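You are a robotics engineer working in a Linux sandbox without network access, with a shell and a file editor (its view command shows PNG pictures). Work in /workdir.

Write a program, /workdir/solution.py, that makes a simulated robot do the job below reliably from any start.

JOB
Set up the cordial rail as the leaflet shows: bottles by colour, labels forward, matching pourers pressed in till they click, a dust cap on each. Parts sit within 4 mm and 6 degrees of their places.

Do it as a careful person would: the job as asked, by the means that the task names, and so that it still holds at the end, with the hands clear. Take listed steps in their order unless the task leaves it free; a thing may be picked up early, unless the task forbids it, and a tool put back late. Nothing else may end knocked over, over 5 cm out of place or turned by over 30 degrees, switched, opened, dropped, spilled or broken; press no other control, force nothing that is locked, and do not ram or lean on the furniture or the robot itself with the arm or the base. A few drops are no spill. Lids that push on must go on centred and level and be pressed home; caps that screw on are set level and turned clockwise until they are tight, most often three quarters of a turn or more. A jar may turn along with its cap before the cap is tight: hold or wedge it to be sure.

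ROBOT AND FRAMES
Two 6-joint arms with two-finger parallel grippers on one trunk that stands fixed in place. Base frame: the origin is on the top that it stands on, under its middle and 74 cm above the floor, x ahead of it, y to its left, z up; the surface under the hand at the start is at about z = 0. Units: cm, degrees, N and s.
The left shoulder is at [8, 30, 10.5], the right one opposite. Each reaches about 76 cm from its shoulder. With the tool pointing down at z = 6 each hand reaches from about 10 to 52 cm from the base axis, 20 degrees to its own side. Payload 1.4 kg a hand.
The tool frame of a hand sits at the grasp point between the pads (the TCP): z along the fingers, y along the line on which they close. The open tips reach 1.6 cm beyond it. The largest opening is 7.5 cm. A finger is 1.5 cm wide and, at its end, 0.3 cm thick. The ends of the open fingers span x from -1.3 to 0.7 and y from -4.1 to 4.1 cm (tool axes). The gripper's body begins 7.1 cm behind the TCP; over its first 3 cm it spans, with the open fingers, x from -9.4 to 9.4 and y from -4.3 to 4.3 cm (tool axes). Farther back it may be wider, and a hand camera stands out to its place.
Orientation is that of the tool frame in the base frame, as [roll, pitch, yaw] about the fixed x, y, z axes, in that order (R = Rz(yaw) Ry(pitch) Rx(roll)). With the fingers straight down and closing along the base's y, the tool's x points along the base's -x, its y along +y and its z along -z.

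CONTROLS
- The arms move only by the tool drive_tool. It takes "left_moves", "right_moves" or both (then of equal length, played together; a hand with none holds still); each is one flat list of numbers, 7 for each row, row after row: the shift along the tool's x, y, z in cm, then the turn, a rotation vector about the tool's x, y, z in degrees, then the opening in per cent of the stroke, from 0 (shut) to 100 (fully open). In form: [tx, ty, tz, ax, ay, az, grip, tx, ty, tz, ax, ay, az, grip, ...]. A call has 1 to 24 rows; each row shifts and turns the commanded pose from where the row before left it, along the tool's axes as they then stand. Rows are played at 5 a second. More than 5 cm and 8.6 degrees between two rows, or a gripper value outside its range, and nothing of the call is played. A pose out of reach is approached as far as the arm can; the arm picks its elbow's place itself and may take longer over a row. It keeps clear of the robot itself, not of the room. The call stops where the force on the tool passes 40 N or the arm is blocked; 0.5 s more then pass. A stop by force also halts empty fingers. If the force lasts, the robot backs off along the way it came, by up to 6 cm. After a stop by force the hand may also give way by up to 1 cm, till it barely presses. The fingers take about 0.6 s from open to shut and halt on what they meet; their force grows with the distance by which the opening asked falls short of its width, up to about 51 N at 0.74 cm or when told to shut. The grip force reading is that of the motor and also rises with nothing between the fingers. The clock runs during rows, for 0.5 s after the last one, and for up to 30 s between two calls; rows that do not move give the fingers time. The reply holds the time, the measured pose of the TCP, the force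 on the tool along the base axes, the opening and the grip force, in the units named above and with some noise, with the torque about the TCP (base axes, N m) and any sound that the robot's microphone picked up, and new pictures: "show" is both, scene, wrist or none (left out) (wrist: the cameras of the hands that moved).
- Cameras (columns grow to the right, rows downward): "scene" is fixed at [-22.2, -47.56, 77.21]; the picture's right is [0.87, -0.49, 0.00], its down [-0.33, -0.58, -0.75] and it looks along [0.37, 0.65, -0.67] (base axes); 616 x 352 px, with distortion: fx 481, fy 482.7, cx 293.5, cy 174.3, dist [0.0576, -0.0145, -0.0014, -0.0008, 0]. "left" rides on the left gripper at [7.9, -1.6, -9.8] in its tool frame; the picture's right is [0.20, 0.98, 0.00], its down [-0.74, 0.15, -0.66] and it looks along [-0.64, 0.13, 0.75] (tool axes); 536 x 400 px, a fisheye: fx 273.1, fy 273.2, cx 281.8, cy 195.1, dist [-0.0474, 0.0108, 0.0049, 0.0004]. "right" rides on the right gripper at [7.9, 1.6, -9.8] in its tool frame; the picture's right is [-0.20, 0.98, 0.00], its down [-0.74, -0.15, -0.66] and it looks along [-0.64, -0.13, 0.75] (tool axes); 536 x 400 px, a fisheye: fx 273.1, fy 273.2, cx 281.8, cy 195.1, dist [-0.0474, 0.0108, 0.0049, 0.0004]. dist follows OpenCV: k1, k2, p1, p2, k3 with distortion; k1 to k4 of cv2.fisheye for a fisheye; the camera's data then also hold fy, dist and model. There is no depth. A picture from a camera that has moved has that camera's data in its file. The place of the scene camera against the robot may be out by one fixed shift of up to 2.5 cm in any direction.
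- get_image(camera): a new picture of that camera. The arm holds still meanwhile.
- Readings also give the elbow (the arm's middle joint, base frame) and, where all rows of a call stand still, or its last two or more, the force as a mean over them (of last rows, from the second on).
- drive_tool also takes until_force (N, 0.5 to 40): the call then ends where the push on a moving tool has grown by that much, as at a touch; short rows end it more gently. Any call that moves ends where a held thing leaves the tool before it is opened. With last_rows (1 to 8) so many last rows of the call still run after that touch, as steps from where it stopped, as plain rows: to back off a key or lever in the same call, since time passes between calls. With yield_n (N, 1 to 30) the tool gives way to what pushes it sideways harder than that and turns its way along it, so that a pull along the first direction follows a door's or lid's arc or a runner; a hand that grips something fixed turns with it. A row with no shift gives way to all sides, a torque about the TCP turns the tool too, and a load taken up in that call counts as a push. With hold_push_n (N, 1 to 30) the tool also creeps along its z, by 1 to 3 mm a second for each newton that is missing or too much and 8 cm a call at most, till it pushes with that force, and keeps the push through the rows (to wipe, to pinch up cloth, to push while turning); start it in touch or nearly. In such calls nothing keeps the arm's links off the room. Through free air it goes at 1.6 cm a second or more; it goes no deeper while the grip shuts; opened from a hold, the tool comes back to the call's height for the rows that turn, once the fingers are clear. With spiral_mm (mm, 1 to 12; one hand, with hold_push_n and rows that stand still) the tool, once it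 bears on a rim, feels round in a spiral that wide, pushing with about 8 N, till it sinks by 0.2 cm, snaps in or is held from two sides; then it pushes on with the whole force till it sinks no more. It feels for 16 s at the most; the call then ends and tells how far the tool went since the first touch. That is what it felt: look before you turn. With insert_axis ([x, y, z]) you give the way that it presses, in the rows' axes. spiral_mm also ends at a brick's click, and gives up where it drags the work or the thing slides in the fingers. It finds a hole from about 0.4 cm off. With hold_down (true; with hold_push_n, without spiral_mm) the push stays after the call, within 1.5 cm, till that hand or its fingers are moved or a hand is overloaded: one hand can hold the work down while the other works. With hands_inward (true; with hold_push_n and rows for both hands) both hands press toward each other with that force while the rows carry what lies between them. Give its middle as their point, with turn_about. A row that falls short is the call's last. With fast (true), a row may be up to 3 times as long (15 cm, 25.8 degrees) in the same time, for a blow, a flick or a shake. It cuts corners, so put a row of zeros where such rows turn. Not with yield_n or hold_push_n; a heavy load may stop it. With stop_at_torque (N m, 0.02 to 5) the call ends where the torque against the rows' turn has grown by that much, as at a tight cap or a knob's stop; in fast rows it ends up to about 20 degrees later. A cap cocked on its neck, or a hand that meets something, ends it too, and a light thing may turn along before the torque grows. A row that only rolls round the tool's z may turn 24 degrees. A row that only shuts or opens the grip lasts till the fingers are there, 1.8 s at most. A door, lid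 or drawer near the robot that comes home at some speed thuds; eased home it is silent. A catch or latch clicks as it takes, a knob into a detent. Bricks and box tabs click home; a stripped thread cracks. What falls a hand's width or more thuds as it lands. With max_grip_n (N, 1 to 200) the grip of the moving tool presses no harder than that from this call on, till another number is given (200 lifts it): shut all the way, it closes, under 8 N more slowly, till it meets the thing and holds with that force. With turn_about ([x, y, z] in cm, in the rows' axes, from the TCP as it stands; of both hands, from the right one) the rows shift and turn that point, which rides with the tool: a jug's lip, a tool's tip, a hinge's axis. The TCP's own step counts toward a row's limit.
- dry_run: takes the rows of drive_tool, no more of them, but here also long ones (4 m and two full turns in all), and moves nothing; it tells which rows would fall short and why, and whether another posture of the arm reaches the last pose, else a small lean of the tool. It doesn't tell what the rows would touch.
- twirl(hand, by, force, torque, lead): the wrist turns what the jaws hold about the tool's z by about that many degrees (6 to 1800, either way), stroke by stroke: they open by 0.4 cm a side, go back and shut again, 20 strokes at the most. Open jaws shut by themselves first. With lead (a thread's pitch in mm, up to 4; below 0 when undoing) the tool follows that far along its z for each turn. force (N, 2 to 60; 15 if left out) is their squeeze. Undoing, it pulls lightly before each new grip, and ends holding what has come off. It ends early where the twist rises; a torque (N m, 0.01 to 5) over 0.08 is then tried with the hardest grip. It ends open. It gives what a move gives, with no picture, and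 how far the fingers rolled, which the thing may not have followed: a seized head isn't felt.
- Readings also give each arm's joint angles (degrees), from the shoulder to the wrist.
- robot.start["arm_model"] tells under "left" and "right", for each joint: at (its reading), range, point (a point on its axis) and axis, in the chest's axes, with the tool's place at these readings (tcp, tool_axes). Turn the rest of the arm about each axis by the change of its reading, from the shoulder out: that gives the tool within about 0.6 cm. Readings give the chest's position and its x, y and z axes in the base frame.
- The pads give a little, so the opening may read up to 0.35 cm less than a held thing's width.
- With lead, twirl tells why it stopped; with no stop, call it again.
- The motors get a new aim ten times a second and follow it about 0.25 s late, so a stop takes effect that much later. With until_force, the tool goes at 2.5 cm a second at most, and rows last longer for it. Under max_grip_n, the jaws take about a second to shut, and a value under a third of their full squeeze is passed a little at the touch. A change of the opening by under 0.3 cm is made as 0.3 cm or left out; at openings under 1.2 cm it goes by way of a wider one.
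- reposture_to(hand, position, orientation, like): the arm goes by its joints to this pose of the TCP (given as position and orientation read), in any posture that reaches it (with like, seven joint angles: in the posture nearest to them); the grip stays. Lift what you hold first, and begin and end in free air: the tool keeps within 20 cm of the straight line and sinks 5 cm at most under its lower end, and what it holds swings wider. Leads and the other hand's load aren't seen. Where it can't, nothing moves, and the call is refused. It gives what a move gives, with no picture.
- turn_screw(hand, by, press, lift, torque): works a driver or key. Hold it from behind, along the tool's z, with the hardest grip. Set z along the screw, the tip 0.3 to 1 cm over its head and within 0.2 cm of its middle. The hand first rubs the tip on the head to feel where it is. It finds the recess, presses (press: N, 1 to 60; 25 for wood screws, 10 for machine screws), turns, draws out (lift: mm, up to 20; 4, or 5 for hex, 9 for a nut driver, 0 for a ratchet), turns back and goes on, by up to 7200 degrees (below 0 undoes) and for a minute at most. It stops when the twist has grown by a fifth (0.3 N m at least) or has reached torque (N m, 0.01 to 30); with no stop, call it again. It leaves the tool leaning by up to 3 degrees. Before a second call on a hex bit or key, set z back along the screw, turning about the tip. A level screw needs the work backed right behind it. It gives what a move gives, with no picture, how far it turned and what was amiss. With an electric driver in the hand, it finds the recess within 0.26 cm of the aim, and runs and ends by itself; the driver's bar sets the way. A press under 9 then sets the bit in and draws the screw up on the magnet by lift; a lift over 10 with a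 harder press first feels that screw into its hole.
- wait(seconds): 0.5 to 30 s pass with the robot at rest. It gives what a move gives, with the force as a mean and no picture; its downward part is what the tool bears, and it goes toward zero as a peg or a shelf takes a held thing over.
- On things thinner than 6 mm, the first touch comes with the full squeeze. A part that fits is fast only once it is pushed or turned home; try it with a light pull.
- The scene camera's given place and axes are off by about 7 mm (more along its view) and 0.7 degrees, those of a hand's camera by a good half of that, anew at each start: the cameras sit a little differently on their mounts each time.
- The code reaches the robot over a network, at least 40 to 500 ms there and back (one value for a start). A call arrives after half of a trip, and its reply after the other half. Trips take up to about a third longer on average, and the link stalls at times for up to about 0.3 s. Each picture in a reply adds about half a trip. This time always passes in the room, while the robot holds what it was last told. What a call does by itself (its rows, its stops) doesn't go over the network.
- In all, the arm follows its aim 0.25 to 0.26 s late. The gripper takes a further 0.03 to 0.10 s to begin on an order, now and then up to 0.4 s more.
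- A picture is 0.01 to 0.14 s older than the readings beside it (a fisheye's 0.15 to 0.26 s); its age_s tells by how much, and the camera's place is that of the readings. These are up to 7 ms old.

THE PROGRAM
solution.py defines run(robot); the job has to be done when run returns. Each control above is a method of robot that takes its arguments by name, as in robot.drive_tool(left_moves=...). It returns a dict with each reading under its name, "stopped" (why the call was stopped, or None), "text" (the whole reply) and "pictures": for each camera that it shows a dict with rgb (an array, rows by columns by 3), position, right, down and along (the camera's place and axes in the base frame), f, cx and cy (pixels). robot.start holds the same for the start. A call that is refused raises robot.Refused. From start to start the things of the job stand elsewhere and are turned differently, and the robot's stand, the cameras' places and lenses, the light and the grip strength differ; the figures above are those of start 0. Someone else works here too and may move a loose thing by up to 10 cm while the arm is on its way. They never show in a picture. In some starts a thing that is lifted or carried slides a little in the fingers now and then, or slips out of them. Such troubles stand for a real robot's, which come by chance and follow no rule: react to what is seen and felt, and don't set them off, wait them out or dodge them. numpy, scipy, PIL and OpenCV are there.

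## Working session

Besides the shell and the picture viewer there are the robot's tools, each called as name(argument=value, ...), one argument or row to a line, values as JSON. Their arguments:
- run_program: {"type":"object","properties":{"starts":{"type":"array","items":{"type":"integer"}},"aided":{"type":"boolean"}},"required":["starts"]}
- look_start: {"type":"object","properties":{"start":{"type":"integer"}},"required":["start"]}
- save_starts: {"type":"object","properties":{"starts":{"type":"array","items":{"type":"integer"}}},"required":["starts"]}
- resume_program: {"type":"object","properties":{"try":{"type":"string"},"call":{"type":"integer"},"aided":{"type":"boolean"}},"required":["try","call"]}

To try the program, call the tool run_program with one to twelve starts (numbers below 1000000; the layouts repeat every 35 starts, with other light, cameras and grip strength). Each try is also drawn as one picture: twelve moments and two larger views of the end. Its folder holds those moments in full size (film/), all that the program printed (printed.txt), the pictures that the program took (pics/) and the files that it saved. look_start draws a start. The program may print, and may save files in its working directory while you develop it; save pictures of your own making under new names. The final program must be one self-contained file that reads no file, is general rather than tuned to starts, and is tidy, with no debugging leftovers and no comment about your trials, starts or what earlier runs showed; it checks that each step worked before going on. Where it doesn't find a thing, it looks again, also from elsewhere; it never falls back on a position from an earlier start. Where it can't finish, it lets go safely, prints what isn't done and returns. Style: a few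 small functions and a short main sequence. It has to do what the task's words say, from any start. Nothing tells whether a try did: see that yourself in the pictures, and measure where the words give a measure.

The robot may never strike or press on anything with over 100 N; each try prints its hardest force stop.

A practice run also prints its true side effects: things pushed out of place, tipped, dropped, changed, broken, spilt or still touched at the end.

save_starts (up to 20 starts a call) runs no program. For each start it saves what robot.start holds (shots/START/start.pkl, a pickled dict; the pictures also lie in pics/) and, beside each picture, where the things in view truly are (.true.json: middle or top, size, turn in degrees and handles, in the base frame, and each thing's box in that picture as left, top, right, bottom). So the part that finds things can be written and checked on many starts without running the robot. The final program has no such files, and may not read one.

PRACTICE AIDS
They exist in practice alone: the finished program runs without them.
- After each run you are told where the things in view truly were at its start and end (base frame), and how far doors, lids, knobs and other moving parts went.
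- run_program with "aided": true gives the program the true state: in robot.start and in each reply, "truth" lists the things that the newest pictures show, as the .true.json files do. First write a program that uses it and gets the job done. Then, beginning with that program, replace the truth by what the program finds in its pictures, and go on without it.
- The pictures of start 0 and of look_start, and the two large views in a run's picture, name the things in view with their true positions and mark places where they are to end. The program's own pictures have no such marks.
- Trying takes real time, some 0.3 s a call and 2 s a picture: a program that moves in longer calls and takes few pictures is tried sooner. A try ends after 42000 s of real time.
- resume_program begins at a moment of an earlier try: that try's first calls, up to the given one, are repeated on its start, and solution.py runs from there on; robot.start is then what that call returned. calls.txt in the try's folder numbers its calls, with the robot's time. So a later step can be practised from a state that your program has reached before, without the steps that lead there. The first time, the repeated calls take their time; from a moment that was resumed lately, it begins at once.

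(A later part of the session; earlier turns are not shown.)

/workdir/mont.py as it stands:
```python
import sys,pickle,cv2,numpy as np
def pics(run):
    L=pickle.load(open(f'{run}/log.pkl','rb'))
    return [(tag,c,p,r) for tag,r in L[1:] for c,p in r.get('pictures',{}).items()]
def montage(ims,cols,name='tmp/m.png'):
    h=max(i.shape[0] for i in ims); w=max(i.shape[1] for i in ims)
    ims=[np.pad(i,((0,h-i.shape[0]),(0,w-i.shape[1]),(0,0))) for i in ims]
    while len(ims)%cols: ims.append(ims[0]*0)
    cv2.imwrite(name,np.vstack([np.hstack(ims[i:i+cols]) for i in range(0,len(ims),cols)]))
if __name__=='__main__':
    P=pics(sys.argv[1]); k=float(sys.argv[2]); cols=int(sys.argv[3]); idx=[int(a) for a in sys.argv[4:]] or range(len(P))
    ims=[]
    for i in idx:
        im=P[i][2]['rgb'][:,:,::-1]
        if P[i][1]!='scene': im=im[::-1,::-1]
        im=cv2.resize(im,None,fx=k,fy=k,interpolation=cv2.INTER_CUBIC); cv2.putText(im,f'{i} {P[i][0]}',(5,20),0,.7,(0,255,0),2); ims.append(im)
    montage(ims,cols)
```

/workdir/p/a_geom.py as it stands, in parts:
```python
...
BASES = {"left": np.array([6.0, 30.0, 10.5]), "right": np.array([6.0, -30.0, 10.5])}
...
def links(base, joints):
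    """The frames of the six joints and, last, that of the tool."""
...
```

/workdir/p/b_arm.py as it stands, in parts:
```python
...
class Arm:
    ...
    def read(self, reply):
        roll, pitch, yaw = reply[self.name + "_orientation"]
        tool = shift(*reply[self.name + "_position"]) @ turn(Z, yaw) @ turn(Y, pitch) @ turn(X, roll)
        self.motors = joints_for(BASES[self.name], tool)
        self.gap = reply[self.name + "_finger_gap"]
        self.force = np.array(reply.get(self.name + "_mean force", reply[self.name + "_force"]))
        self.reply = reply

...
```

run_program(
  starts=[0,1,2,3,4,5,6,7,8,9,10,11],
  aided=true,
)

```text
start 0: the program ran to its end; ended at 200 s after 133 calls; force stops 0; side effects: none; picture: runs/008_start0/film.png
truly, at the start (base frame, cm): cherry cordial bottle middle [23.0, 60.1, 8.3], turned 82.0 degrees; black dust cap middle [6.5, 14.3, 2.6], turned 86.0 degrees; lemon cordial bottle middle [7.3, 50.7, 8.3], turned -171.0 degrees; black dust cap middle [15.3, -11.4, 3.4], turned 71.0 degrees; mint cordial bottle middle [8.7, 59.5, 8.3], turned -173.0 degrees; black dust cap middle [1.1, 16.3, 2.6], turned 75.0 degrees; violet cordial bottle middle [30.8, 54.1, 8.3], turned 99.0 degrees; black dust cap middle [9.2, -12.3, 3.4], turned -91.0 degrees; red pourer middle [20.4, -6.6, 4.8], turned -91.0 degrees; yellow pourer middle [26.6, 0.5, 1.5], turned 69.0 degrees; green pourer middle [20.2, -12.6, 4.8], turned -91.0 degrees; purple pourer middle [36.1, -7.1, 1.5], turned 75.0 degrees; leaflet middle [45.2, 20.3, 13.3], turned -84.0 degrees; pourer holder middle [17.8, -9.5, 1.5], turned -91.0 degrees
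truly, at the end (base frame, cm): cherry cordial bottle middle [23.0, 60.1, 8.3], turned 82.0 degrees; black dust cap middle [6.5, 14.3, 2.6], turned 86.0 degrees; lemon cordial bottle middle [7.3, 50.7, 8.3], turned -171.0 degrees; black dust cap middle [15.3, -11.4, 3.4], turned 71.0 degrees; mint cordial bottle middle [8.7, 59.5, 8.3], turned -173.0 degrees; black dust cap middle [1.1, 16.3, 2.6], turned 75.0 degrees; violet cordial bottle middle [30.8, 54.1, 8.3], turned 99.0 degrees; black dust cap middle [9.2, -12.3, 3.4], turned -91.0 degrees; red pourer middle [20.4, -6.6, 4.8], turned -91.0 degrees; yellow pourer middle [26.6, 0.5, 1.5], turned 69.0 degrees; green pourer middle [20.2, -12.6, 4.8], turned -91.0 degrees; purple pourer middle [36.1, -7.1, 1.5], turned 75.0 degrees

start 1: the program ran to its end; ended at 191 s after 133 calls; force stops 0; side effects: none; picture: runs/008_start1/film.png
truly, at the start (base frame, cm): cherry cordial bottle middle [34.4, 66.0, 8.3], turned 106.0 degrees; black dust cap middle [16.4, 4.0, 3.4], turned -107.0 degrees; lemon cordial bottle middle [23.8, 43.7, 8.3], turned 132.0 degrees; black dust cap middle [39.7, -16.6, 2.6], turned -23.0 degrees; mint cordial bottle middle [26.2, 58.0, 8.3], turned 115.0 degrees; black dust cap middle [11.6, 5.4, 3.4], turned -107.0 degrees; violet cordial bottle middle [40.3, 51.5, 8.3], turned 64.0 degrees; red pourer middle [22.2, 2.3, 4.8], turned -107.0 degrees; yellow pourer middle [29.1, 4.7, 1.4], turned 85.0 degrees; green pourer middle [45.0, -16.5, 1.5], turned 7.0 degrees; purple pourer middle [33.1, -3.4, 1.5], turned 46.0 degrees; leaflet middle [54.6, 21.4, 13.3], turned -90.0 degrees; pourer holder middle [18.9, 0.1, 1.5], turned -107.0 degrees
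truly, at the end (base frame, cm): cherry cordial bottle middle [34.4, 66.0, 8.3], turned 106.0 degrees; lemon cordial bottle middle [23.8, 43.7, 8.3], turned 132.0 degrees; black dust cap middle [39.7, -16.6, 2.6], turned -23.0 degrees; mint cordial bottle middle [26.2, 58.0, 8.3], turned 115.0 degrees; violet cordial bottle middle [40.3, 51.5, 8.3], turned 64.0 degrees; black dust cap middle [21.5, -14.1, 2.6], turned -104.0 degrees; red pourer middle [22.2, 2.3, 4.8], turned -107.0 degrees; yellow pourer middle [29.1, 4.7, 1.4], turned 85.0 degrees; green pourer middle [45.0, -16.5, 1.5], turned 7.0 degrees; purple pourer middle [33.1, -3.4, 1.5], turned 46.0 degrees

start 2: the program ran to its end; ended at 181 s after 133 calls; force stops 0; side effects: none; picture: runs/008_start2/film.png
truly, at the start (base frame, cm): cherry cordial bottle middle [47.6, 41.9, 8.3], turned 17.0 degrees; black dust cap middle [23.9, -22.4, 3.4], turned -92.0 degrees; lemon cordial bottle middle [22.6, 11.3, 8.3], turned -112.0 degrees; black dust cap middle [43.7, -36.0, 2.6], turned 9.0 degrees; mint cordial bottle middle [19.7, 35.7, 8.3], turned -81.0 degrees; black dust cap middle [20.3, -21.8, 3.4], turned -80.0 degrees; violet cordial bottle middle [34.2, 34.7, 8.3], turned 32.0 degrees; black dust cap middle [20.3, -35.1, 2.6], turned 85.0 degrees; red pourer middle [29.9, -22.6, 4.8], turned -92.0 degrees; yellow pourer middle [36.1, -16.6, 1.5], turned -135.0 degrees; green pourer middle [32.7, -33.6, 1.5], turned -12.0 degrees; purple pourer middle [42.1, -26.8, 1.5], turned -18.0 degrees; pourer holder middle [27.3, -25.5, 1.5], turned -92.0 degrees; leaflet middle [60.1, -1.5, 13.3], turned -84.0 degrees
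truly, at the end (base frame, cm): cherry cordial bottle middle [47.6, 41.9, 8.3], turned 17.0 degrees; black dust cap middle [23.9, -22.4, 3.4], turned -92.0 degrees; lemon cordial bottle middle [22.6, 11.3, 8.3], turned -112.0 degrees; black dust cap middle [43.7, -36.0, 2.6], turned 9.0 degrees; mint cordial bottle middle [19.7, 35.7, 8.3], turned -81.0 degrees; black dust cap middle [20.3, -21.8, 3.4], turned -80.0 degrees; violet cordial bottle middle [34.2, 34.7, 8.3], turned 32.0 degrees; black dust cap middle [20.3, -35.1, 2.6], turned 85.0 degrees; red pourer middle [29.9, -22.6, 4.8], turned -92.0 degrees; yellow pourer middle [36.1, -16.6, 1.5], turned -135.0 degrees; green pourer middle [32.7, -33.6, 1.5], turned -12.0 degrees; purple pourer middle [42.1, -26.8, 1.5], turned -18.0 degrees

start 3: the program ran to its end; ended at 170 s after 133 calls; force stops 0; side effects: none; picture: runs/008_start3/film.png
truly, at the start (base frame, cm): cherry cordial bottle middle [69.2, 36.3, 8.3], turned -7.0 degrees; black dust cap middle [24.2, 3.0, 2.6], turned -157.0 degrees; lemon cordial bottle middle [53.7, 36.1, 8.3], turned -14.0 degrees; black dust cap middle [8.0, -7.7, 2.6], turned -5.0 degrees; mint cordial bottle middle [59.2, 51.0, 8.3], turned -21.0 degrees; black dust cap middle [23.2, 9.9, 2.6], turned 161.0 degrees; violet cordial bottle middle [63.5, 20.3, 8.3], turned -25.0 degrees; black dust cap middle [11.8, -2.0, 3.4], turned -137.0 degrees; red pourer middle [26.5, -1.5, 1.5], turned -54.0 degrees; yellow pourer middle [33.2, -15.5, 1.5], turned -115.0 degrees; green pourer middle [19.4, -10.0, 4.8], turned -137.0 degrees; purple pourer middle [27.0, -19.1, 1.5], turned 37.0 degrees; pourer holder middle [19.8, -6.1, 1.5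], turned -137.0 degrees; leaflet middle [64.6, 0.3, 13.3], turned -136.0 degrees
truly, at the end (base frame, cm): cherry cordial bottle middle [69.2, 36.3, 8.3], turned -7.0 degrees; black dust cap middle [24.2, 3.0, 2.6], turned -157.0 degrees; lemon cordial bottle middle [53.7, 36.1, 8.3], turned -14.0 degrees; black dust cap middle [8.0, -7.7, 2.6], turned -5.0 degrees; mint cordial bottle middle [59.2, 51.0, 8.3], turned -21.0 degrees; black dust cap middle [23.2, 9.9, 2.6], turned 161.0 degrees; violet cordial bottle middle [63.5, 20.3, 8.3], turned -25.0 degrees; black dust cap middle [11.8, -2.0, 3.4], turned -137.0 degrees; red pourer middle [26.5, -1.5, 1.5], turned -54.0 degrees; yellow pourer middle [33.2, -15.5, 1.5], turned -115.0 degrees; green pourer middle [19.4, -10.0, 4.8], turned -137.0 degrees; purple pourer middle [27.0, -19.1, 1.5], turned 37.0 degrees

start 4: the program ran to its end; ended at 166 s after 133 calls; force stops 0; side effects: none; picture: runs/008_start4/film.png
truly, at the start (base frame, cm): cherry cordial bottle middle [39.7, 37.5, 8.3], turned 5.0 degrees; black dust cap middle [25.7, -29.7, 3.4], turned -90.0 degrees; lemon cordial bottle middle [10.8, 14.4, 8.3], turned 60.0 degrees; black dust cap middle [20.9, -44.9, 2.6], turned 157.0 degrees; mint cordial bottle middle [26.7, 43.2, 8.3], turned 85.0 degrees; black dust cap middle [20.3, -26.9, 3.4], turned -150.0 degrees; violet cordial bottle middle [39.2, 19.1, 8.3], turned 33.0 degrees; black dust cap middle [22.2, -37.9, 3.4], turned 27.0 degrees; red pourer middle [31.7, -29.8, 4.8], turned -90.0 degrees; yellow pourer middle [51.5, -36.6, 1.5], turned -6.0 degrees; green pourer middle [38.2, -46.5, 1.5], turned 103.0 degrees; purple pourer middle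 [41.8, -39.7, 1.5], turned -178.0 degrees; pourer holder middle [29.2, -32.8, 1.5], turned -90.0 degrees; leaflet middle [59.8, -7.9, 13.3], turned -98.0 degrees
truly, at the end (base frame, cm): cherry cordial bottle middle [39.7, 37.5, 8.3], turned 5.0 degrees; black dust cap middle [25.7, -29.7, 3.4], turned -90.0 degrees; lemon cordial bottle middle [10.8, 14.4, 8.3], turned 60.0 degrees; black dust cap middle [20.9, -44.9, 2.6], turned 157.0 degrees; mint cordial bottle middle [26.7, 43.2, 8.3], turned 85.0 degrees; black dust cap middle [20.3, -26.9, 3.4], turned -150.0 degrees; violet cordial bottle middle [39.2, 19.1, 8.3], turned 33.0 degrees; black dust cap middle [22.2, -37.9, 3.4], turned 27.0 degrees; red pourer middle [31.7, -29.8, 4.8], turned -90.0 degrees; yellow pourer middle [51.5, -36.6, 1.5], turned -6.0 degrees; green pourer middle [38.2, -46.5, 1.5], turned 103.0 degrees; purple pourer middle [41.8, -39.7, 1.5], turned -178.0 degrees

start 5: the program ran to its end; ended at 177 s after 133 calls; force stops 0; side effects: none; picture: runs/008_start5/film.png
truly, at the start (base frame, cm): cherry cordial bottle middle [79.7, 22.5, 8.3], turned -27.0 degrees; black dust cap middle [20.3, 3.9, 0.9], turned -45.0 degrees; lemon cordial bottle middle [58.3, 31.7, 8.3], turned 61.0 degrees; black dust cap middle [14.7, -3.2, 3.4], turned -91.0 degrees; mint cordial bottle middle [66.5, 51.9, 8.3], turned -138.0 degrees; black dust cap middle [22.5, 14.0, 2.6], turned 74.0 degrees; violet cordial bottle middle [61.8, 41.4, 8.3], turned -122.0 degrees; black dust cap middle [4.1, -6.8, 0.9], turned -45.0 degrees; red pourer middle [24.1, -2.3, 1.5], turned 138.0 degrees; yellow pourer middle [31.6, -5.7, 1.5], turned 84.0 degrees; green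 pourer middle [17.5, -11.1, 4.8], turned -135.0 degrees; purple pourer middle [30.9, -15.5, 1.5], turned 44.0 degrees; pourer holder middle [17.9, -7.2, 1.5], turned -135.0 degrees; leaflet middle [59.5, -1.5, 13.3], turned -138.0 degrees
truly, at the end (base frame, cm): cherry cordial bottle middle [79.7, 22.5, 8.3], turned -27.0 degrees; black dust cap middle [20.3, 3.9, 0.9], turned -45.0 degrees; lemon cordial bottle middle [58.3, 31.7, 8.3], turned 61.0 degrees; black dust cap middle [14.7, -3.2, 3.4], turned -91.0 degrees; mint cordial bottle middle [66.5, 51.9, 8.3], turned -138.0 degrees; black dust cap middle [22.5, 14.0, 2.6], turned 74.0 degrees; violet cordial bottle middle [61.8, 41.4, 8.3], turned -122.0 degrees; black dust cap middle [4.1, -6.8, 0.9], turned -45.0 degrees; red pourer middle [24.1, -2.3, 1.5], turned 138.0 degrees; yellow pourer middle [31.6, -5.7, 1.5], turned 84.0 degrees; green pourer middle [17.5, -11.1, 4.8], turned -135.0 degrees; purple pourer middle [30.9, -15.5, 1.5], turned 44.0 degrees

start 6: the program ran to its end; ended at 170 s after 133 calls; force stops 0; side effects: none; picture: runs/008_start6/film.png
truly, at the start (base frame, cm): cherry cordial bottle middle [51.5, 40.8, 8.3], turned -4.0 degrees; black dust cap middle [27.5, -5.5, 2.6], turned -61.0 degrees; lemon cordial bottle middle [38.6, 38.2, 8.3], turned 175.0 degrees; black dust cap middle [25.2, -35.8, 3.4], turned 56.0 degrees; mint cordial bottle middle [26.4, 40.8, 8.3], turned -92.0 degrees; black dust cap middle [28.4, -14.4, 2.6], turned -122.0 degrees; violet cordial bottle middle [37.5, 25.9, 8.3], turned 64.0 degrees; black dust cap middle [21.4, -40.9, 0.9], turned 19.0 degrees; red pourer middle [40.3, -12.9, 1.5], turned 169.0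 degrees; yellow pourer middle [37.5, -23.4, 1.5], turned -103.0 degrees; green pourer middle [28.1, -31.9, 4.8], turned -71.0 degrees; purple pourer middle [33.3, -30.1, 4.8], turned -71.0 degrees; pourer holder middle [24.8, -29.8, 1.5], turned -71.0 degrees; leaflet middle [62.1, 13.2, 13.3], turned -90.0 degrees
truly, at the end (base frame, cm): cherry cordial bottle middle [51.5, 40.8, 8.3], turned -4.0 degrees; black dust cap middle [27.5, -5.5, 2.6], turned -61.0 degrees; lemon cordial bottle middle [38.6, 38.2, 8.3], turned 175.0 degrees; black dust cap middle [25.2, -35.8, 3.4], turned 56.0 degrees; mint cordial bottle middle [26.4, 40.8, 8.3], turned -92.0 degrees; black dust cap middle [28.4, -14.4, 2.6], turned -122.0 degrees; violet cordial bottle middle [37.5, 25.9, 8.3], turned 64.0 degrees; black dust cap middle [21.4, -40.9, 0.9], turned 19.0 degrees; red pourer middle [40.3, -12.9, 1.5], turned 169.0 degrees; yellow pourer middle [37.5, -23.4, 1.5], turned -103.0 degrees; green pourer middle [28.1, -31.9, 4.8], turned -71.0 degrees; purple pourer middle [33.3, -30.1, 4.8], turned -71.0 degrees

start 7: the program ran to its end; ended at 198 s after 133 calls; force stops 0; side effects: none; picture: runs/008_start7/film.png
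truly, at the start (base frame, cm): cherry cordial bottle middle [43.9, 35.1, 8.3], turned -96.0 degrees; black dust cap middle [25.9, -26.9, 3.4], turned -84.0 degrees; lemon cordial bottle middle [18.7, 11.9, 8.3], turned 128.0 degrees; black dust cap middle [24.7, -30.6, 3.4], turned -29.0 degrees; mint cordial bottle middle [27.3, 36.4, 8.3], turned -39.0 degrees; black dust cap middle [20.9, -27.5, 3.4], turned -84.0 degrees; violet cordial bottle middle [43.4, 26.8, 8.3], turned 125.0 degrees; black dust cap middle [8.3, -43.9, 2.6], turned -1.0 degrees; red pourer middle [30.0, -21.2, 1.5], turned 180.0 degrees; yellow pourer middle [37.0, -20.4, 1.5], turned -26.0 degrees; green pourer middle [32.2, -37.7, 1.5], turned 2.0 degrees; purple pourer middle [38.7, -36.5, 1.5], turned -122.0 degrees; pourer holder middle [29.7, -29.6, 1.5], turned -84.0 degrees; leaflet middle [54.1, -2.1, 13.3], turned -86.0 degrees
truly, at the end (base frame, cm): cherry cordial bottle middle [43.9, 35.1, 8.3], turned -96.0 degrees; black dust cap middle [25.9, -26.9, 3.4], turned -84.0 degrees; lemon cordial bottle middle [18.7, 11.9, 8.3], turned 128.0 degrees; black dust cap middle [24.7, -30.6, 3.4], turned -29.0 degrees; mint cordial bottle middle [27.3, 36.4, 8.3], turned -39.0 degrees; black dust cap middle [20.9, -27.5, 3.4], turned -84.0 degrees; violet cordial bottle middle [43.4, 26.8, 8.3], turned 125.0 degrees; black dust cap middle [8.3, -43.9, 2.6], turned -1.0 degrees; red pourer middle [30.0, -21.2, 1.5], turned 180.0 degrees; yellow pourer middle [37.0, -20.4, 1.5], turned -26.0 degrees; green pourer middle [32.2, -37.7, 1.5], turned 2.0 degrees; purple pourer middle [38.7, -36.5, 1.5], turned -122.0 degrees

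start 8: the program ran to its end; ended at 171 s after 133 calls; force stops 0; side effects: none; picture: runs/008_start8/film.png
truly, at the start (base frame, cm): cherry cordial bottle middle [57.3, 32.0, 8.3], turned 60.0 degrees; black dust cap middle [29.8, -20.3, 3.4], turned 73.0 degrees; lemon cordial bottle middle [22.2, 6.6, 8.3], turned 34.0 degrees; black dust cap middle [22.2, -39.7, 2.6], turned 90.0 degrees; mint cordial bottle middle [27.2, 39.5, 8.3], turned -80.0 degrees; black dust cap middle [26.5, -8.9, 0.9], turned -22.0 degrees; violet cordial bottle middle [46.9, 24.8, 8.3], turned -117.0 degrees; red pourer middle [35.8, -18.9, 4.8], turned -110.0 degrees; yellow pourer middle [43.9, -16.5, 1.5], turned 147.0 degrees; green pourer middle [39.7, -37.2, 1.5], turned 6.0 degrees; purple pourer middle [51.0, -29.3, 1.5], turned -55.0 degrees; pourer holder middle [32.4, -20.8, 1.5], turned -110.0 degrees; leaflet middle [62.1, 4.7, 13.3], turned -91.0 degrees
truly, at the end (base frame, cm): cherry cordial bottle middle [57.3, 32.0, 8.3], turned 60.0 degrees; black dust cap middle [29.8, -20.3, 3.4], turned 73.0 degrees; lemon cordial bottle middle [22.2, 6.6, 8.3], turned 34.0 degrees; black dust cap middle [22.2, -39.7, 2.6], turned 90.0 degrees; mint cordial bottle middle [27.2, 39.5, 8.3], turned -80.0 degrees; black dust cap middle [26.5, -8.9, 0.9], turned -22.0 degrees; violet cordial bottle middle [46.9, 24.8, 8.3], turned -117.0 degrees; black dust cap middle [23.4, -20.7, 3.4], turned -110.0 degrees; red pourer middle [35.8, -18.9, 4.8], turned -110.0 degrees; yellow pourer middle [43.9, -16.5, 1.5], turned 147.0 degrees; green pourer middle [39.7, -37.2, 1.5], turned 6.0 degrees; purple pourer middle [51.0, -29.3, 1.5], turned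 -55.0 degrees

start 9: the program ran to its end; ended at 173 s after 133 calls; force stops 0; side effects: none; picture: runs/008_start9/film.png
truly, at the start (base frame, cm): cherry cordial bottle middle [76.0, 29.0, 8.3], turned 130.0 degrees; black dust cap middle [12.7, -6.4, 3.4], turned 179.0 degrees; lemon cordial bottle middle [52.8, 41.3, 8.3], turned 14.0 degrees; black dust cap middle [3.6, -15.3, 0.9], turned -58.0 degrees; mint cordial bottle middle [46.9, 49.0, 8.3], turned -23.0 degrees; black dust cap middle [17.6, 15.8, 2.6], turned -4.0 degrees; violet cordial bottle middle [51.3, 29.6, 8.3], turned 40.0 degrees; black dust cap middle [6.5, -7.8, 3.4], turned -151.0 degrees; red pourer middle [20.8, -7.8, 1.5], turned -23.0 degrees; yellow pourer middle [30.5, -9.9, 1.5], turned 29.0 degrees; green pourer middle [11.9, -17.3, 4.8], turned -151.0 degrees; purple pourer middle [14.6, -22.1, 4.8], turned -151.0 degrees; pourer holder middle [13.3, -13.7, 1.5], turned -151.0 degrees; leaflet middle [62.5, -1.7, 13.3], turned -135.0 degrees
truly, at the end (base frame, cm): cherry cordial bottle middle [76.0, 29.0, 8.3], turned 130.0 degrees; black dust cap middle [12.7, -6.4, 3.4], turned 179.0 degrees; lemon cordial bottle middle [52.8, 41.3, 8.3], turned 14.0 degrees; black dust cap middle [3.6, -15.3, 0.9], turned -58.0 degrees; mint cordial bottle middle [46.9, 49.0, 8.3], turned -23.0 degrees; black dust cap middle [17.6, 15.8, 2.6], turned -4.0 degrees; violet cordial bottle middle [51.3, 29.6, 8.3], turned 40.0 degrees; black dust cap middle [6.5, -7.8, 3.4], turned -151.0 degrees; red pourer middle [20.8, -7.8, 1.5], turned -23.0 degrees; yellow pourer middle [30.5, -9.9, 1.5], turned 29.0 degrees; green pourer middle [11.9, -17.3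, 4.8], turned -151.0 degrees; purple pourer middle [14.6, -22.1, 4.8], turned -151.0 degrees

start 10: the program crashed; ended at 6 s after 3 calls; force stops 0; side effects: none; picture: runs/008_start10/film.png
truly, at the start (base frame, cm): cherry cordial bottle middle [47.0, 12.6, 8.3], turned -49.0 degrees; black dust cap middle [32.1, -55.6, 3.4], turned 82.0 degrees; lemon cordial bottle middle [25.0, -10.2, 8.3], turned 99.0 degrees; black dust cap middle [15.7, -65.6, 2.6], turned 37.0 degrees; mint cordial bottle middle [32.3, 10.5, 8.3], turned 59.0 degrees; black dust cap middle [24.7, -45.0, 2.6], turned 58.0 degrees; violet cordial bottle middle [45.2, -4.8, 8.3], turned -109.0 degrees; black dust cap middle [21.3, -65.1, 2.6], turned 119.0 degrees; red pourer middle [36.5, -53.0, 4.8], turned -90.0 degrees; yellow pourer middle [47.9, -55.9, 1.5], turned 71.0 degrees; green pourer middle [36.7, -65.3, 1.5], turned -18.0 degrees; purple pourer middle [47.1, -61.8, 1.5], turned 59.0 degrees; pourer holder middle [34.0, -56.0, 1.5], turned -90.0 degrees; scrap tray middle [35.0, 71.0, 1.3], turned -90.0 degrees
truly, at the end (base frame, cm): cherry cordial bottle middle [47.0, 12.6, 8.3], turned -49.0 degrees; black dust cap middle [32.1, -55.6, 3.4], turned 82.0 degrees; lemon cordial bottle middle [25.0, -10.2, 8.3], turned 99.0 degrees; black dust cap middle [15.7, -65.6, 2.6], turned 37.0 degrees; mint cordial bottle middle [32.3, 10.5, 8.3], turned 59.0 degrees; black dust cap middle [24.7, -45.0, 2.6], turned 58.0 degrees; violet cordial bottle middle [45.2, -4.8, 8.3], turned -109.0 degrees; black dust cap middle [21.3, -65.1, 2.6], turned 119.0 degrees; red pourer middle [36.5, -53.0, 4.8], turned -90.0 degrees; yellow pourer middle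 [47.9, -55.9, 1.5], turned 71.0 degrees; green pourer middle [36.7, -65.3, 1.5], turned -18.0 degrees; purple pourer middle [47.1, -61.8, 1.5], turned 59.0 degrees; pourer holder middle [34.0, -56.0, 1.5], turned -90.0 degrees
  r = _umath_linalg.det(a, signature=signature)
Traceback (most recent call last):
  File "solution.py", line 316, in run
    x,y,_=a.tool[:3,3]; go(a,a.solve(shift(x,y,23)@turn(Y,155))); a.take_command()
                        ~~^^^^^^^^^^^^^^^^^^^^^^^^^^^^^^^^^^^^^^
  File "solution.py", line 313, in go
    def go(a,q): a.trim=np.zeros(6); a.follow(fine([a.joints,np.array(q,float)]))
                                              ~~~~^^^^^^^^^^^^^^^^^^^^^^^^^^^^^^
  File "solution.py", line 291, in fine
    P=np.linspace(a,b,n+1); T=links(np.zeros(3),P)[-1]; s=twist(inv(T[:-1])@T[1:])
                                                          ~~~~~^^^^^^^^^^^^^^^^^^^
  File "solution.py", line 50, in twist
    return np.concatenate([pose[..., :3, 3], Rotation.from_matrix(pose[..., :3, :3]).as_rotvec(degrees=True)], -1)
                                             ~~~~~~~~~~~~~~~~~~~~^^^^^^^^^^^^^^^^^^^
  File "scipy/spatial/transform/_rotation.pyx", line 1159, in scipy.spatial.transform._rotation.Rotation.from_matrix
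numpy.linalg.LinAlgError: SVD did not converge

start 11: the program ran to its end; ended at 222 s after 133 calls; force stops 0; side effects: none; picture: runs/008_start11/film.png
truly, at the start (base frame, cm): cherry cordial bottle middle [75.2, 24.3, 8.3], turned 75.0 degrees; black dust cap middle [18.6, 3.7, 2.6], turned -2.0 degrees; lemon cordial bottle middle [54.9, 34.8, 8.3], turned -129.0 degrees; black dust cap middle [12.8, -8.5, 3.4], turned -134.0 degrees; mint cordial bottle middle [61.7, 46.8, 8.3], turned -22.0 degrees; black dust cap middle [14.4, 5.8, 0.9], turned -13.0 degrees; violet cordial bottle middle [63.0, 30.0, 8.3], turned -103.0 degrees; black dust cap middle [8.4, -7.4, 3.4], turned 75.0 degrees; red pourer middle [21.3, -8.3, 4.8], turned -134.0 degrees; yellow pourer middle [25.2, -12.1, 4.8], turned -134.0 degrees; green pourer middle [13.8, -17.0, 1.5], turned 171.0 degrees; purple pourer middle [19.6, -23.8, 1.5], turned -44.0 degrees; pourer holder middle [17.4, -8.7, 1.5], turned -134.0 degrees; leaflet middle [60.9, -1.8, 13.3], turned -137.0 degrees
truly, at the end (base frame, cm): cherry cordial bottle middle [75.2, 24.3, 8.3], turned 75.0 degrees; black dust cap middle [18.6, 3.7, 2.6], turned -2.0 degrees; lemon cordial bottle middle [54.9, 34.8, 8.3], turned -129.0 degrees; black dust cap middle [12.8, -8.5, 3.4], turned -134.0 degrees; mint cordial bottle middle [61.7, 46.8, 8.3], turned -22.0 degrees; black dust cap middle [14.4, 5.8, 0.9], turned -13.0 degrees; violet cordial bottle middle [63.0, 30.0, 8.3], turned -103.0 degrees; black dust cap middle [8.4, -7.4, 3.4], turned 75.0 degrees; red pourer middle [21.3, -8.3, 4.8], turned -134.0 degrees; yellow pourer middle [25.2, -12.1, 4.8], turned -134.0 degrees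; green pourer middle [13.8, -17.0, 1.5], turned 171.0 degrees; purple pourer middle [19.6, -23.8, 1.5], turned -44.0 degrees
```

```bash
cd /workdir && cat > dev.py <<'E'
import pickle,glob,sys,os,time,json
from mont import montage
def use(*parts):
    for n in parts: exec(compile(open(f'/workdir/p/{n}.py').read(),f'p/{n}.py','exec'),globals())
use('a_geom')
np.set_printoptions(precision=2,suppress=True,linewidth=220)
def load(run): return pickle.load(open(f'runs/{run}/log.pkl','rb'))
def pic(run,call,cam): return cv2.imread(f'runs/{run}/pics/{call:03d}_{cam}.png')[:,:,::-1].copy()
def truth(log):
    T=[]
    for _,_,r in log:
        for t in r.get('truth',[]):
            if 'centre' in t and not any(u['name']==t['name'] and norm(np.subtract(u['centre'],t['centre']))<.8 for u in T): T.append(t)
    return T
def show(ims,cols,k=1,flip=True,labels=None):
    out=[]
    for i,im in enumerate(ims):
        im=im[:,:,::-1]
        if flip: im=im[::-1,::-1]
        im=cv2.resize(im,None,fx=k,fy=k,interpolation=cv2.INTER_CUBIC if k>1 else cv2.INTER_AREA); cv2.putText(im,str(labels[i] if labels else i),(4,16),0,.5,(0,255,0),1); out.append(im)
    montage(out,cols)
E
cat > tmp/a.py <<'E'
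exec(open('dev.py').read())
for s in (0,1,2,3,4,5,6,7,8,9,11):
    log,notes=load(f'008_start{s}')
    for h in BASES:
        M=[n for n in notes if n[1]=='move' and n[2]==h][2:-1]
        G,A,Q,H=[np.array([m[k] for m in M]) for k in (4,5,6,7)]
        big=abs(G[::3]-np.array([m[3] for m in M[::3]]))>2.5
        L=np.where(big,((A-Q)*H)[::3],np.nan)
        e=[norm(links(BASES[h],G[k::3])[-1][:,:3,3]-links(BASES[h],Q[k::3])[-1][:,:3,3],axis=1) for k in range(3)]
        print(s,h[0],np.nanmean(L,0),np.nanstd(L,0),'tcp',np.mean(e,1),np.max(e,1),'rms q',(G-Q)[2::3].std(0))
log,notes=load('008_start10'); print(log[0][2]['right_position'],log[0][2]['left_position'])
log,notes=load('008_start5'); show([pic('008_start5',n[0],n[2]) for n in notes if n[1]=='view'],6,.55)
E
OMP_NUM_THREADS=1 python3 tmp/a.py
```

```text
0 l [0.39 0.31 0.82 0.9  0.71 0.86] [0.35 0.19 0.32 0.01 0.11 0.65] tcp [0.34 0.49 0.47] [0.86 1.06 0.58] rms q [0.37 0.91 0.29 0.42 0.36 0.44]
0 r [0.39 0.01 1.01 0.81 1.06 0.94] [0.3  0.41 0.44 0.22 0.   0.12] tcp [0.62 0.82 0.72] [1.03 1.52 1.26] rms q [0.35 1.21 0.44 0.39 0.38 0.7 ]
1 l [0.25 0.39 1.06 0.87 1.15 0.92] [0.76 0.12 0.31 0.13 0.08 0.14] tcp [0.45 0.62 0.57] [0.71 0.9  0.83] rms q [0.59 1.1  0.29 0.54 0.46 0.63]
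1 r [0.63 0.36 1.03 0.81 1.31 0.88] [0.54 0.06 0.26 0.05 0.17 0.38] tcp [0.35 0.45 0.44] [0.58 0.76 0.68] rms q [0.38 0.89 0.18 0.4  0.45 0.53]
2 l [0.25 0.1  1.04 0.87 0.86 1.09] [0.27 0.49 0.19 0.07 0.12 0.11] tcp [0.46 0.73 0.69] [0.88 1.23 1.11] rms q [0.37 1.23 0.34 0.41 0.42 0.26]
2 r [0.47 0.39 1.02 0.83 0.86 0.8 ] [0.33 0.16 0.2  0.03 0.07 0.36] tcp [0.38 0.64 0.63] [0.98 1.14 0.95] rms q [0.41 1.2  0.29 0.49 0.46 0.63]
3 l [0.3  0.43 0.79 0.94 0.91 0.71] [0.33 0.17 0.33 0.2  0.08 0.28] tcp [0.35 0.52 0.48] [0.6  1.17 0.83] rms q [0.42 0.81 0.46 0.35 0.42 0.63]
3 r [0.32 0.58 1.31 0.8  0.61 0.97] [0.41 0.09 0.23 0.05 0.07 0.48] tcp [0.39 0.55 0.48] [0.83 1.07 0.65] rms q [0.24 0.97 0.25 0.41 0.43 0.55]
4 l [0.51 0.38 1.03 1.06 0.71 0.98] [0.46 0.09 0.24 0.12 0.16 0.25] tcp [0.42 0.57 0.54] [0.91 0.88 0.87] rms q [0.35 0.91 0.52 0.32 0.51 0.53]
4 r [0.54 0.23 0.88 1.25 1.07 1.05] [0.24 0.19 0.16 0.03 0.17 0.29] tcp [0.54 0.78 0.67] [0.84 1.22 0.89] rms q [0.41 1.13 0.46 0.24 0.36 0.64]
5 l [0.36 0.2  0.59 1.18 0.87 1.22] [0.38 0.12 0.27 0.35 0.13 0.32] tcp [0.27 0.39 0.39] [0.44 0.56 0.58] rms q [0.24 0.78 0.21 0.37 0.31 0.39]
5 r [0.34 0.62 1.21 0.78 0.99 0.81] [0.45 0.04 0.15 0.05 0.29 0.35] tcp [0.41 0.56 0.48] [0.7  0.95 0.62] rms q [0.49 0.93 0.37 0.32 0.26 0.58]
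6 l [0.48 0.22 0.75 1.08 0.97 0.97] [0.48 0.12 0.19 0.   0.21 0.13] tcp [0.37 0.66 0.62] [0.83 1.44 1.02] rms q [0.2  1.21 0.4  0.21 0.37 0.58]
6 r [0.35 0.3  0.92 0.97 1.07 1.46] [0.52 0.27 0.26 0.06 0.17 0.17] tcp [0.37 0.46 0.46] [0.75 0.89 0.68] rms q [0.38 1.05 0.22 0.32 0.33 0.51]
7 l [0.2  0.07 0.9  1.24 1.02 1.13] [0.46 0.51 0.26 0.07 0.1  0.36] tcp [0.55 0.76 0.62] [1.07 1.34 0.91] rms q [0.34 1.08 0.52 0.33 0.39 0.48]
7 r [0.27 0.19 0.92 0.96 0.97 1.13] [0.71 0.17 0.33 0.12 0.25 0.21] tcp [0.4  0.46 0.46] [0.62 0.7  0.78] rms q [0.4  0.85 0.31 0.33 0.33 0.47]
8 l [0.43 0.35 1.12 0.81 1.15 0.88] [0.42 0.19 0.22 0.04 0.   0.35] tcp [0.39 0.57 0.58] [0.7  0.84 1.01] rms q [0.37 1.14 0.32 0.33 0.35 0.54]
8 r [0.55 0.22 0.8  0.94 0.79 1.24] [0.45 0.04 0.1  0.14 0.06 0.12] tcp [0.33 0.53 0.51] [0.8  0.82 0.84] rms q [0.39 1.03 0.41 0.39 0.38 0.48]
9 l [0.44 0.05 0.88 1.11 0.97 0.83] [0.41 0.24 0.07 0.03 0.05 0.18] tcp [0.46 0.61 0.52] [0.83 1.37 1.13] rms q [0.42 0.93 0.28 0.24 0.5  0.68]
9 r [0.14 0.3  0.9  1.04 1.25 0.92] [0.29 0.23 0.4  0.14 0.26 0.31] tcp [0.33 0.46 0.47] [0.5  0.69 0.65] rms q [0.35 0.88 0.34 0.25 0.17 0.75]
11 l [0.02 0.37 1.17 0.8  0.75 1.18] [0.65 0.33 0.26 0.14 0.18 0.21] tcp [0.48 0.56 0.55] [1.05 1.09 0.85] rms q [0.34 1.2  0.37 0.37 0.3  0.36]
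11 r [0.57 0.3  0.84 0.91 1.05 0.61] [0.58 0.18 0.28 0.02 0.11 0.54] tcp [0.33 0.43 0.43] [0.62 0.77 0.83] rms q [0.28 0.9  0.33 0.37 0.29 0.46]
[15.87, -53.88, 12.71] [39.81, 29.41, 12.34][ WARN:0@0.321] global loadsave.cpp:275 findDecoder imread_('runs/008_start5/pics/008_left.png'): can't open/read file: check file path/integrity
Traceback (most recent call last):
  File "/workdir/tmp/a.py", line 12, in <module>
    log,notes=load('008_start5'); show([pic('008_start5',n[0],n[2]) for n in notes if n[1]=='view'],6,.55)
                                        ~~~^^^^^^^^^^^^^^^^^^^^^^^^
  File "<string>", line 8, in pic
TypeError: 'NoneType' object is not subscriptable
```

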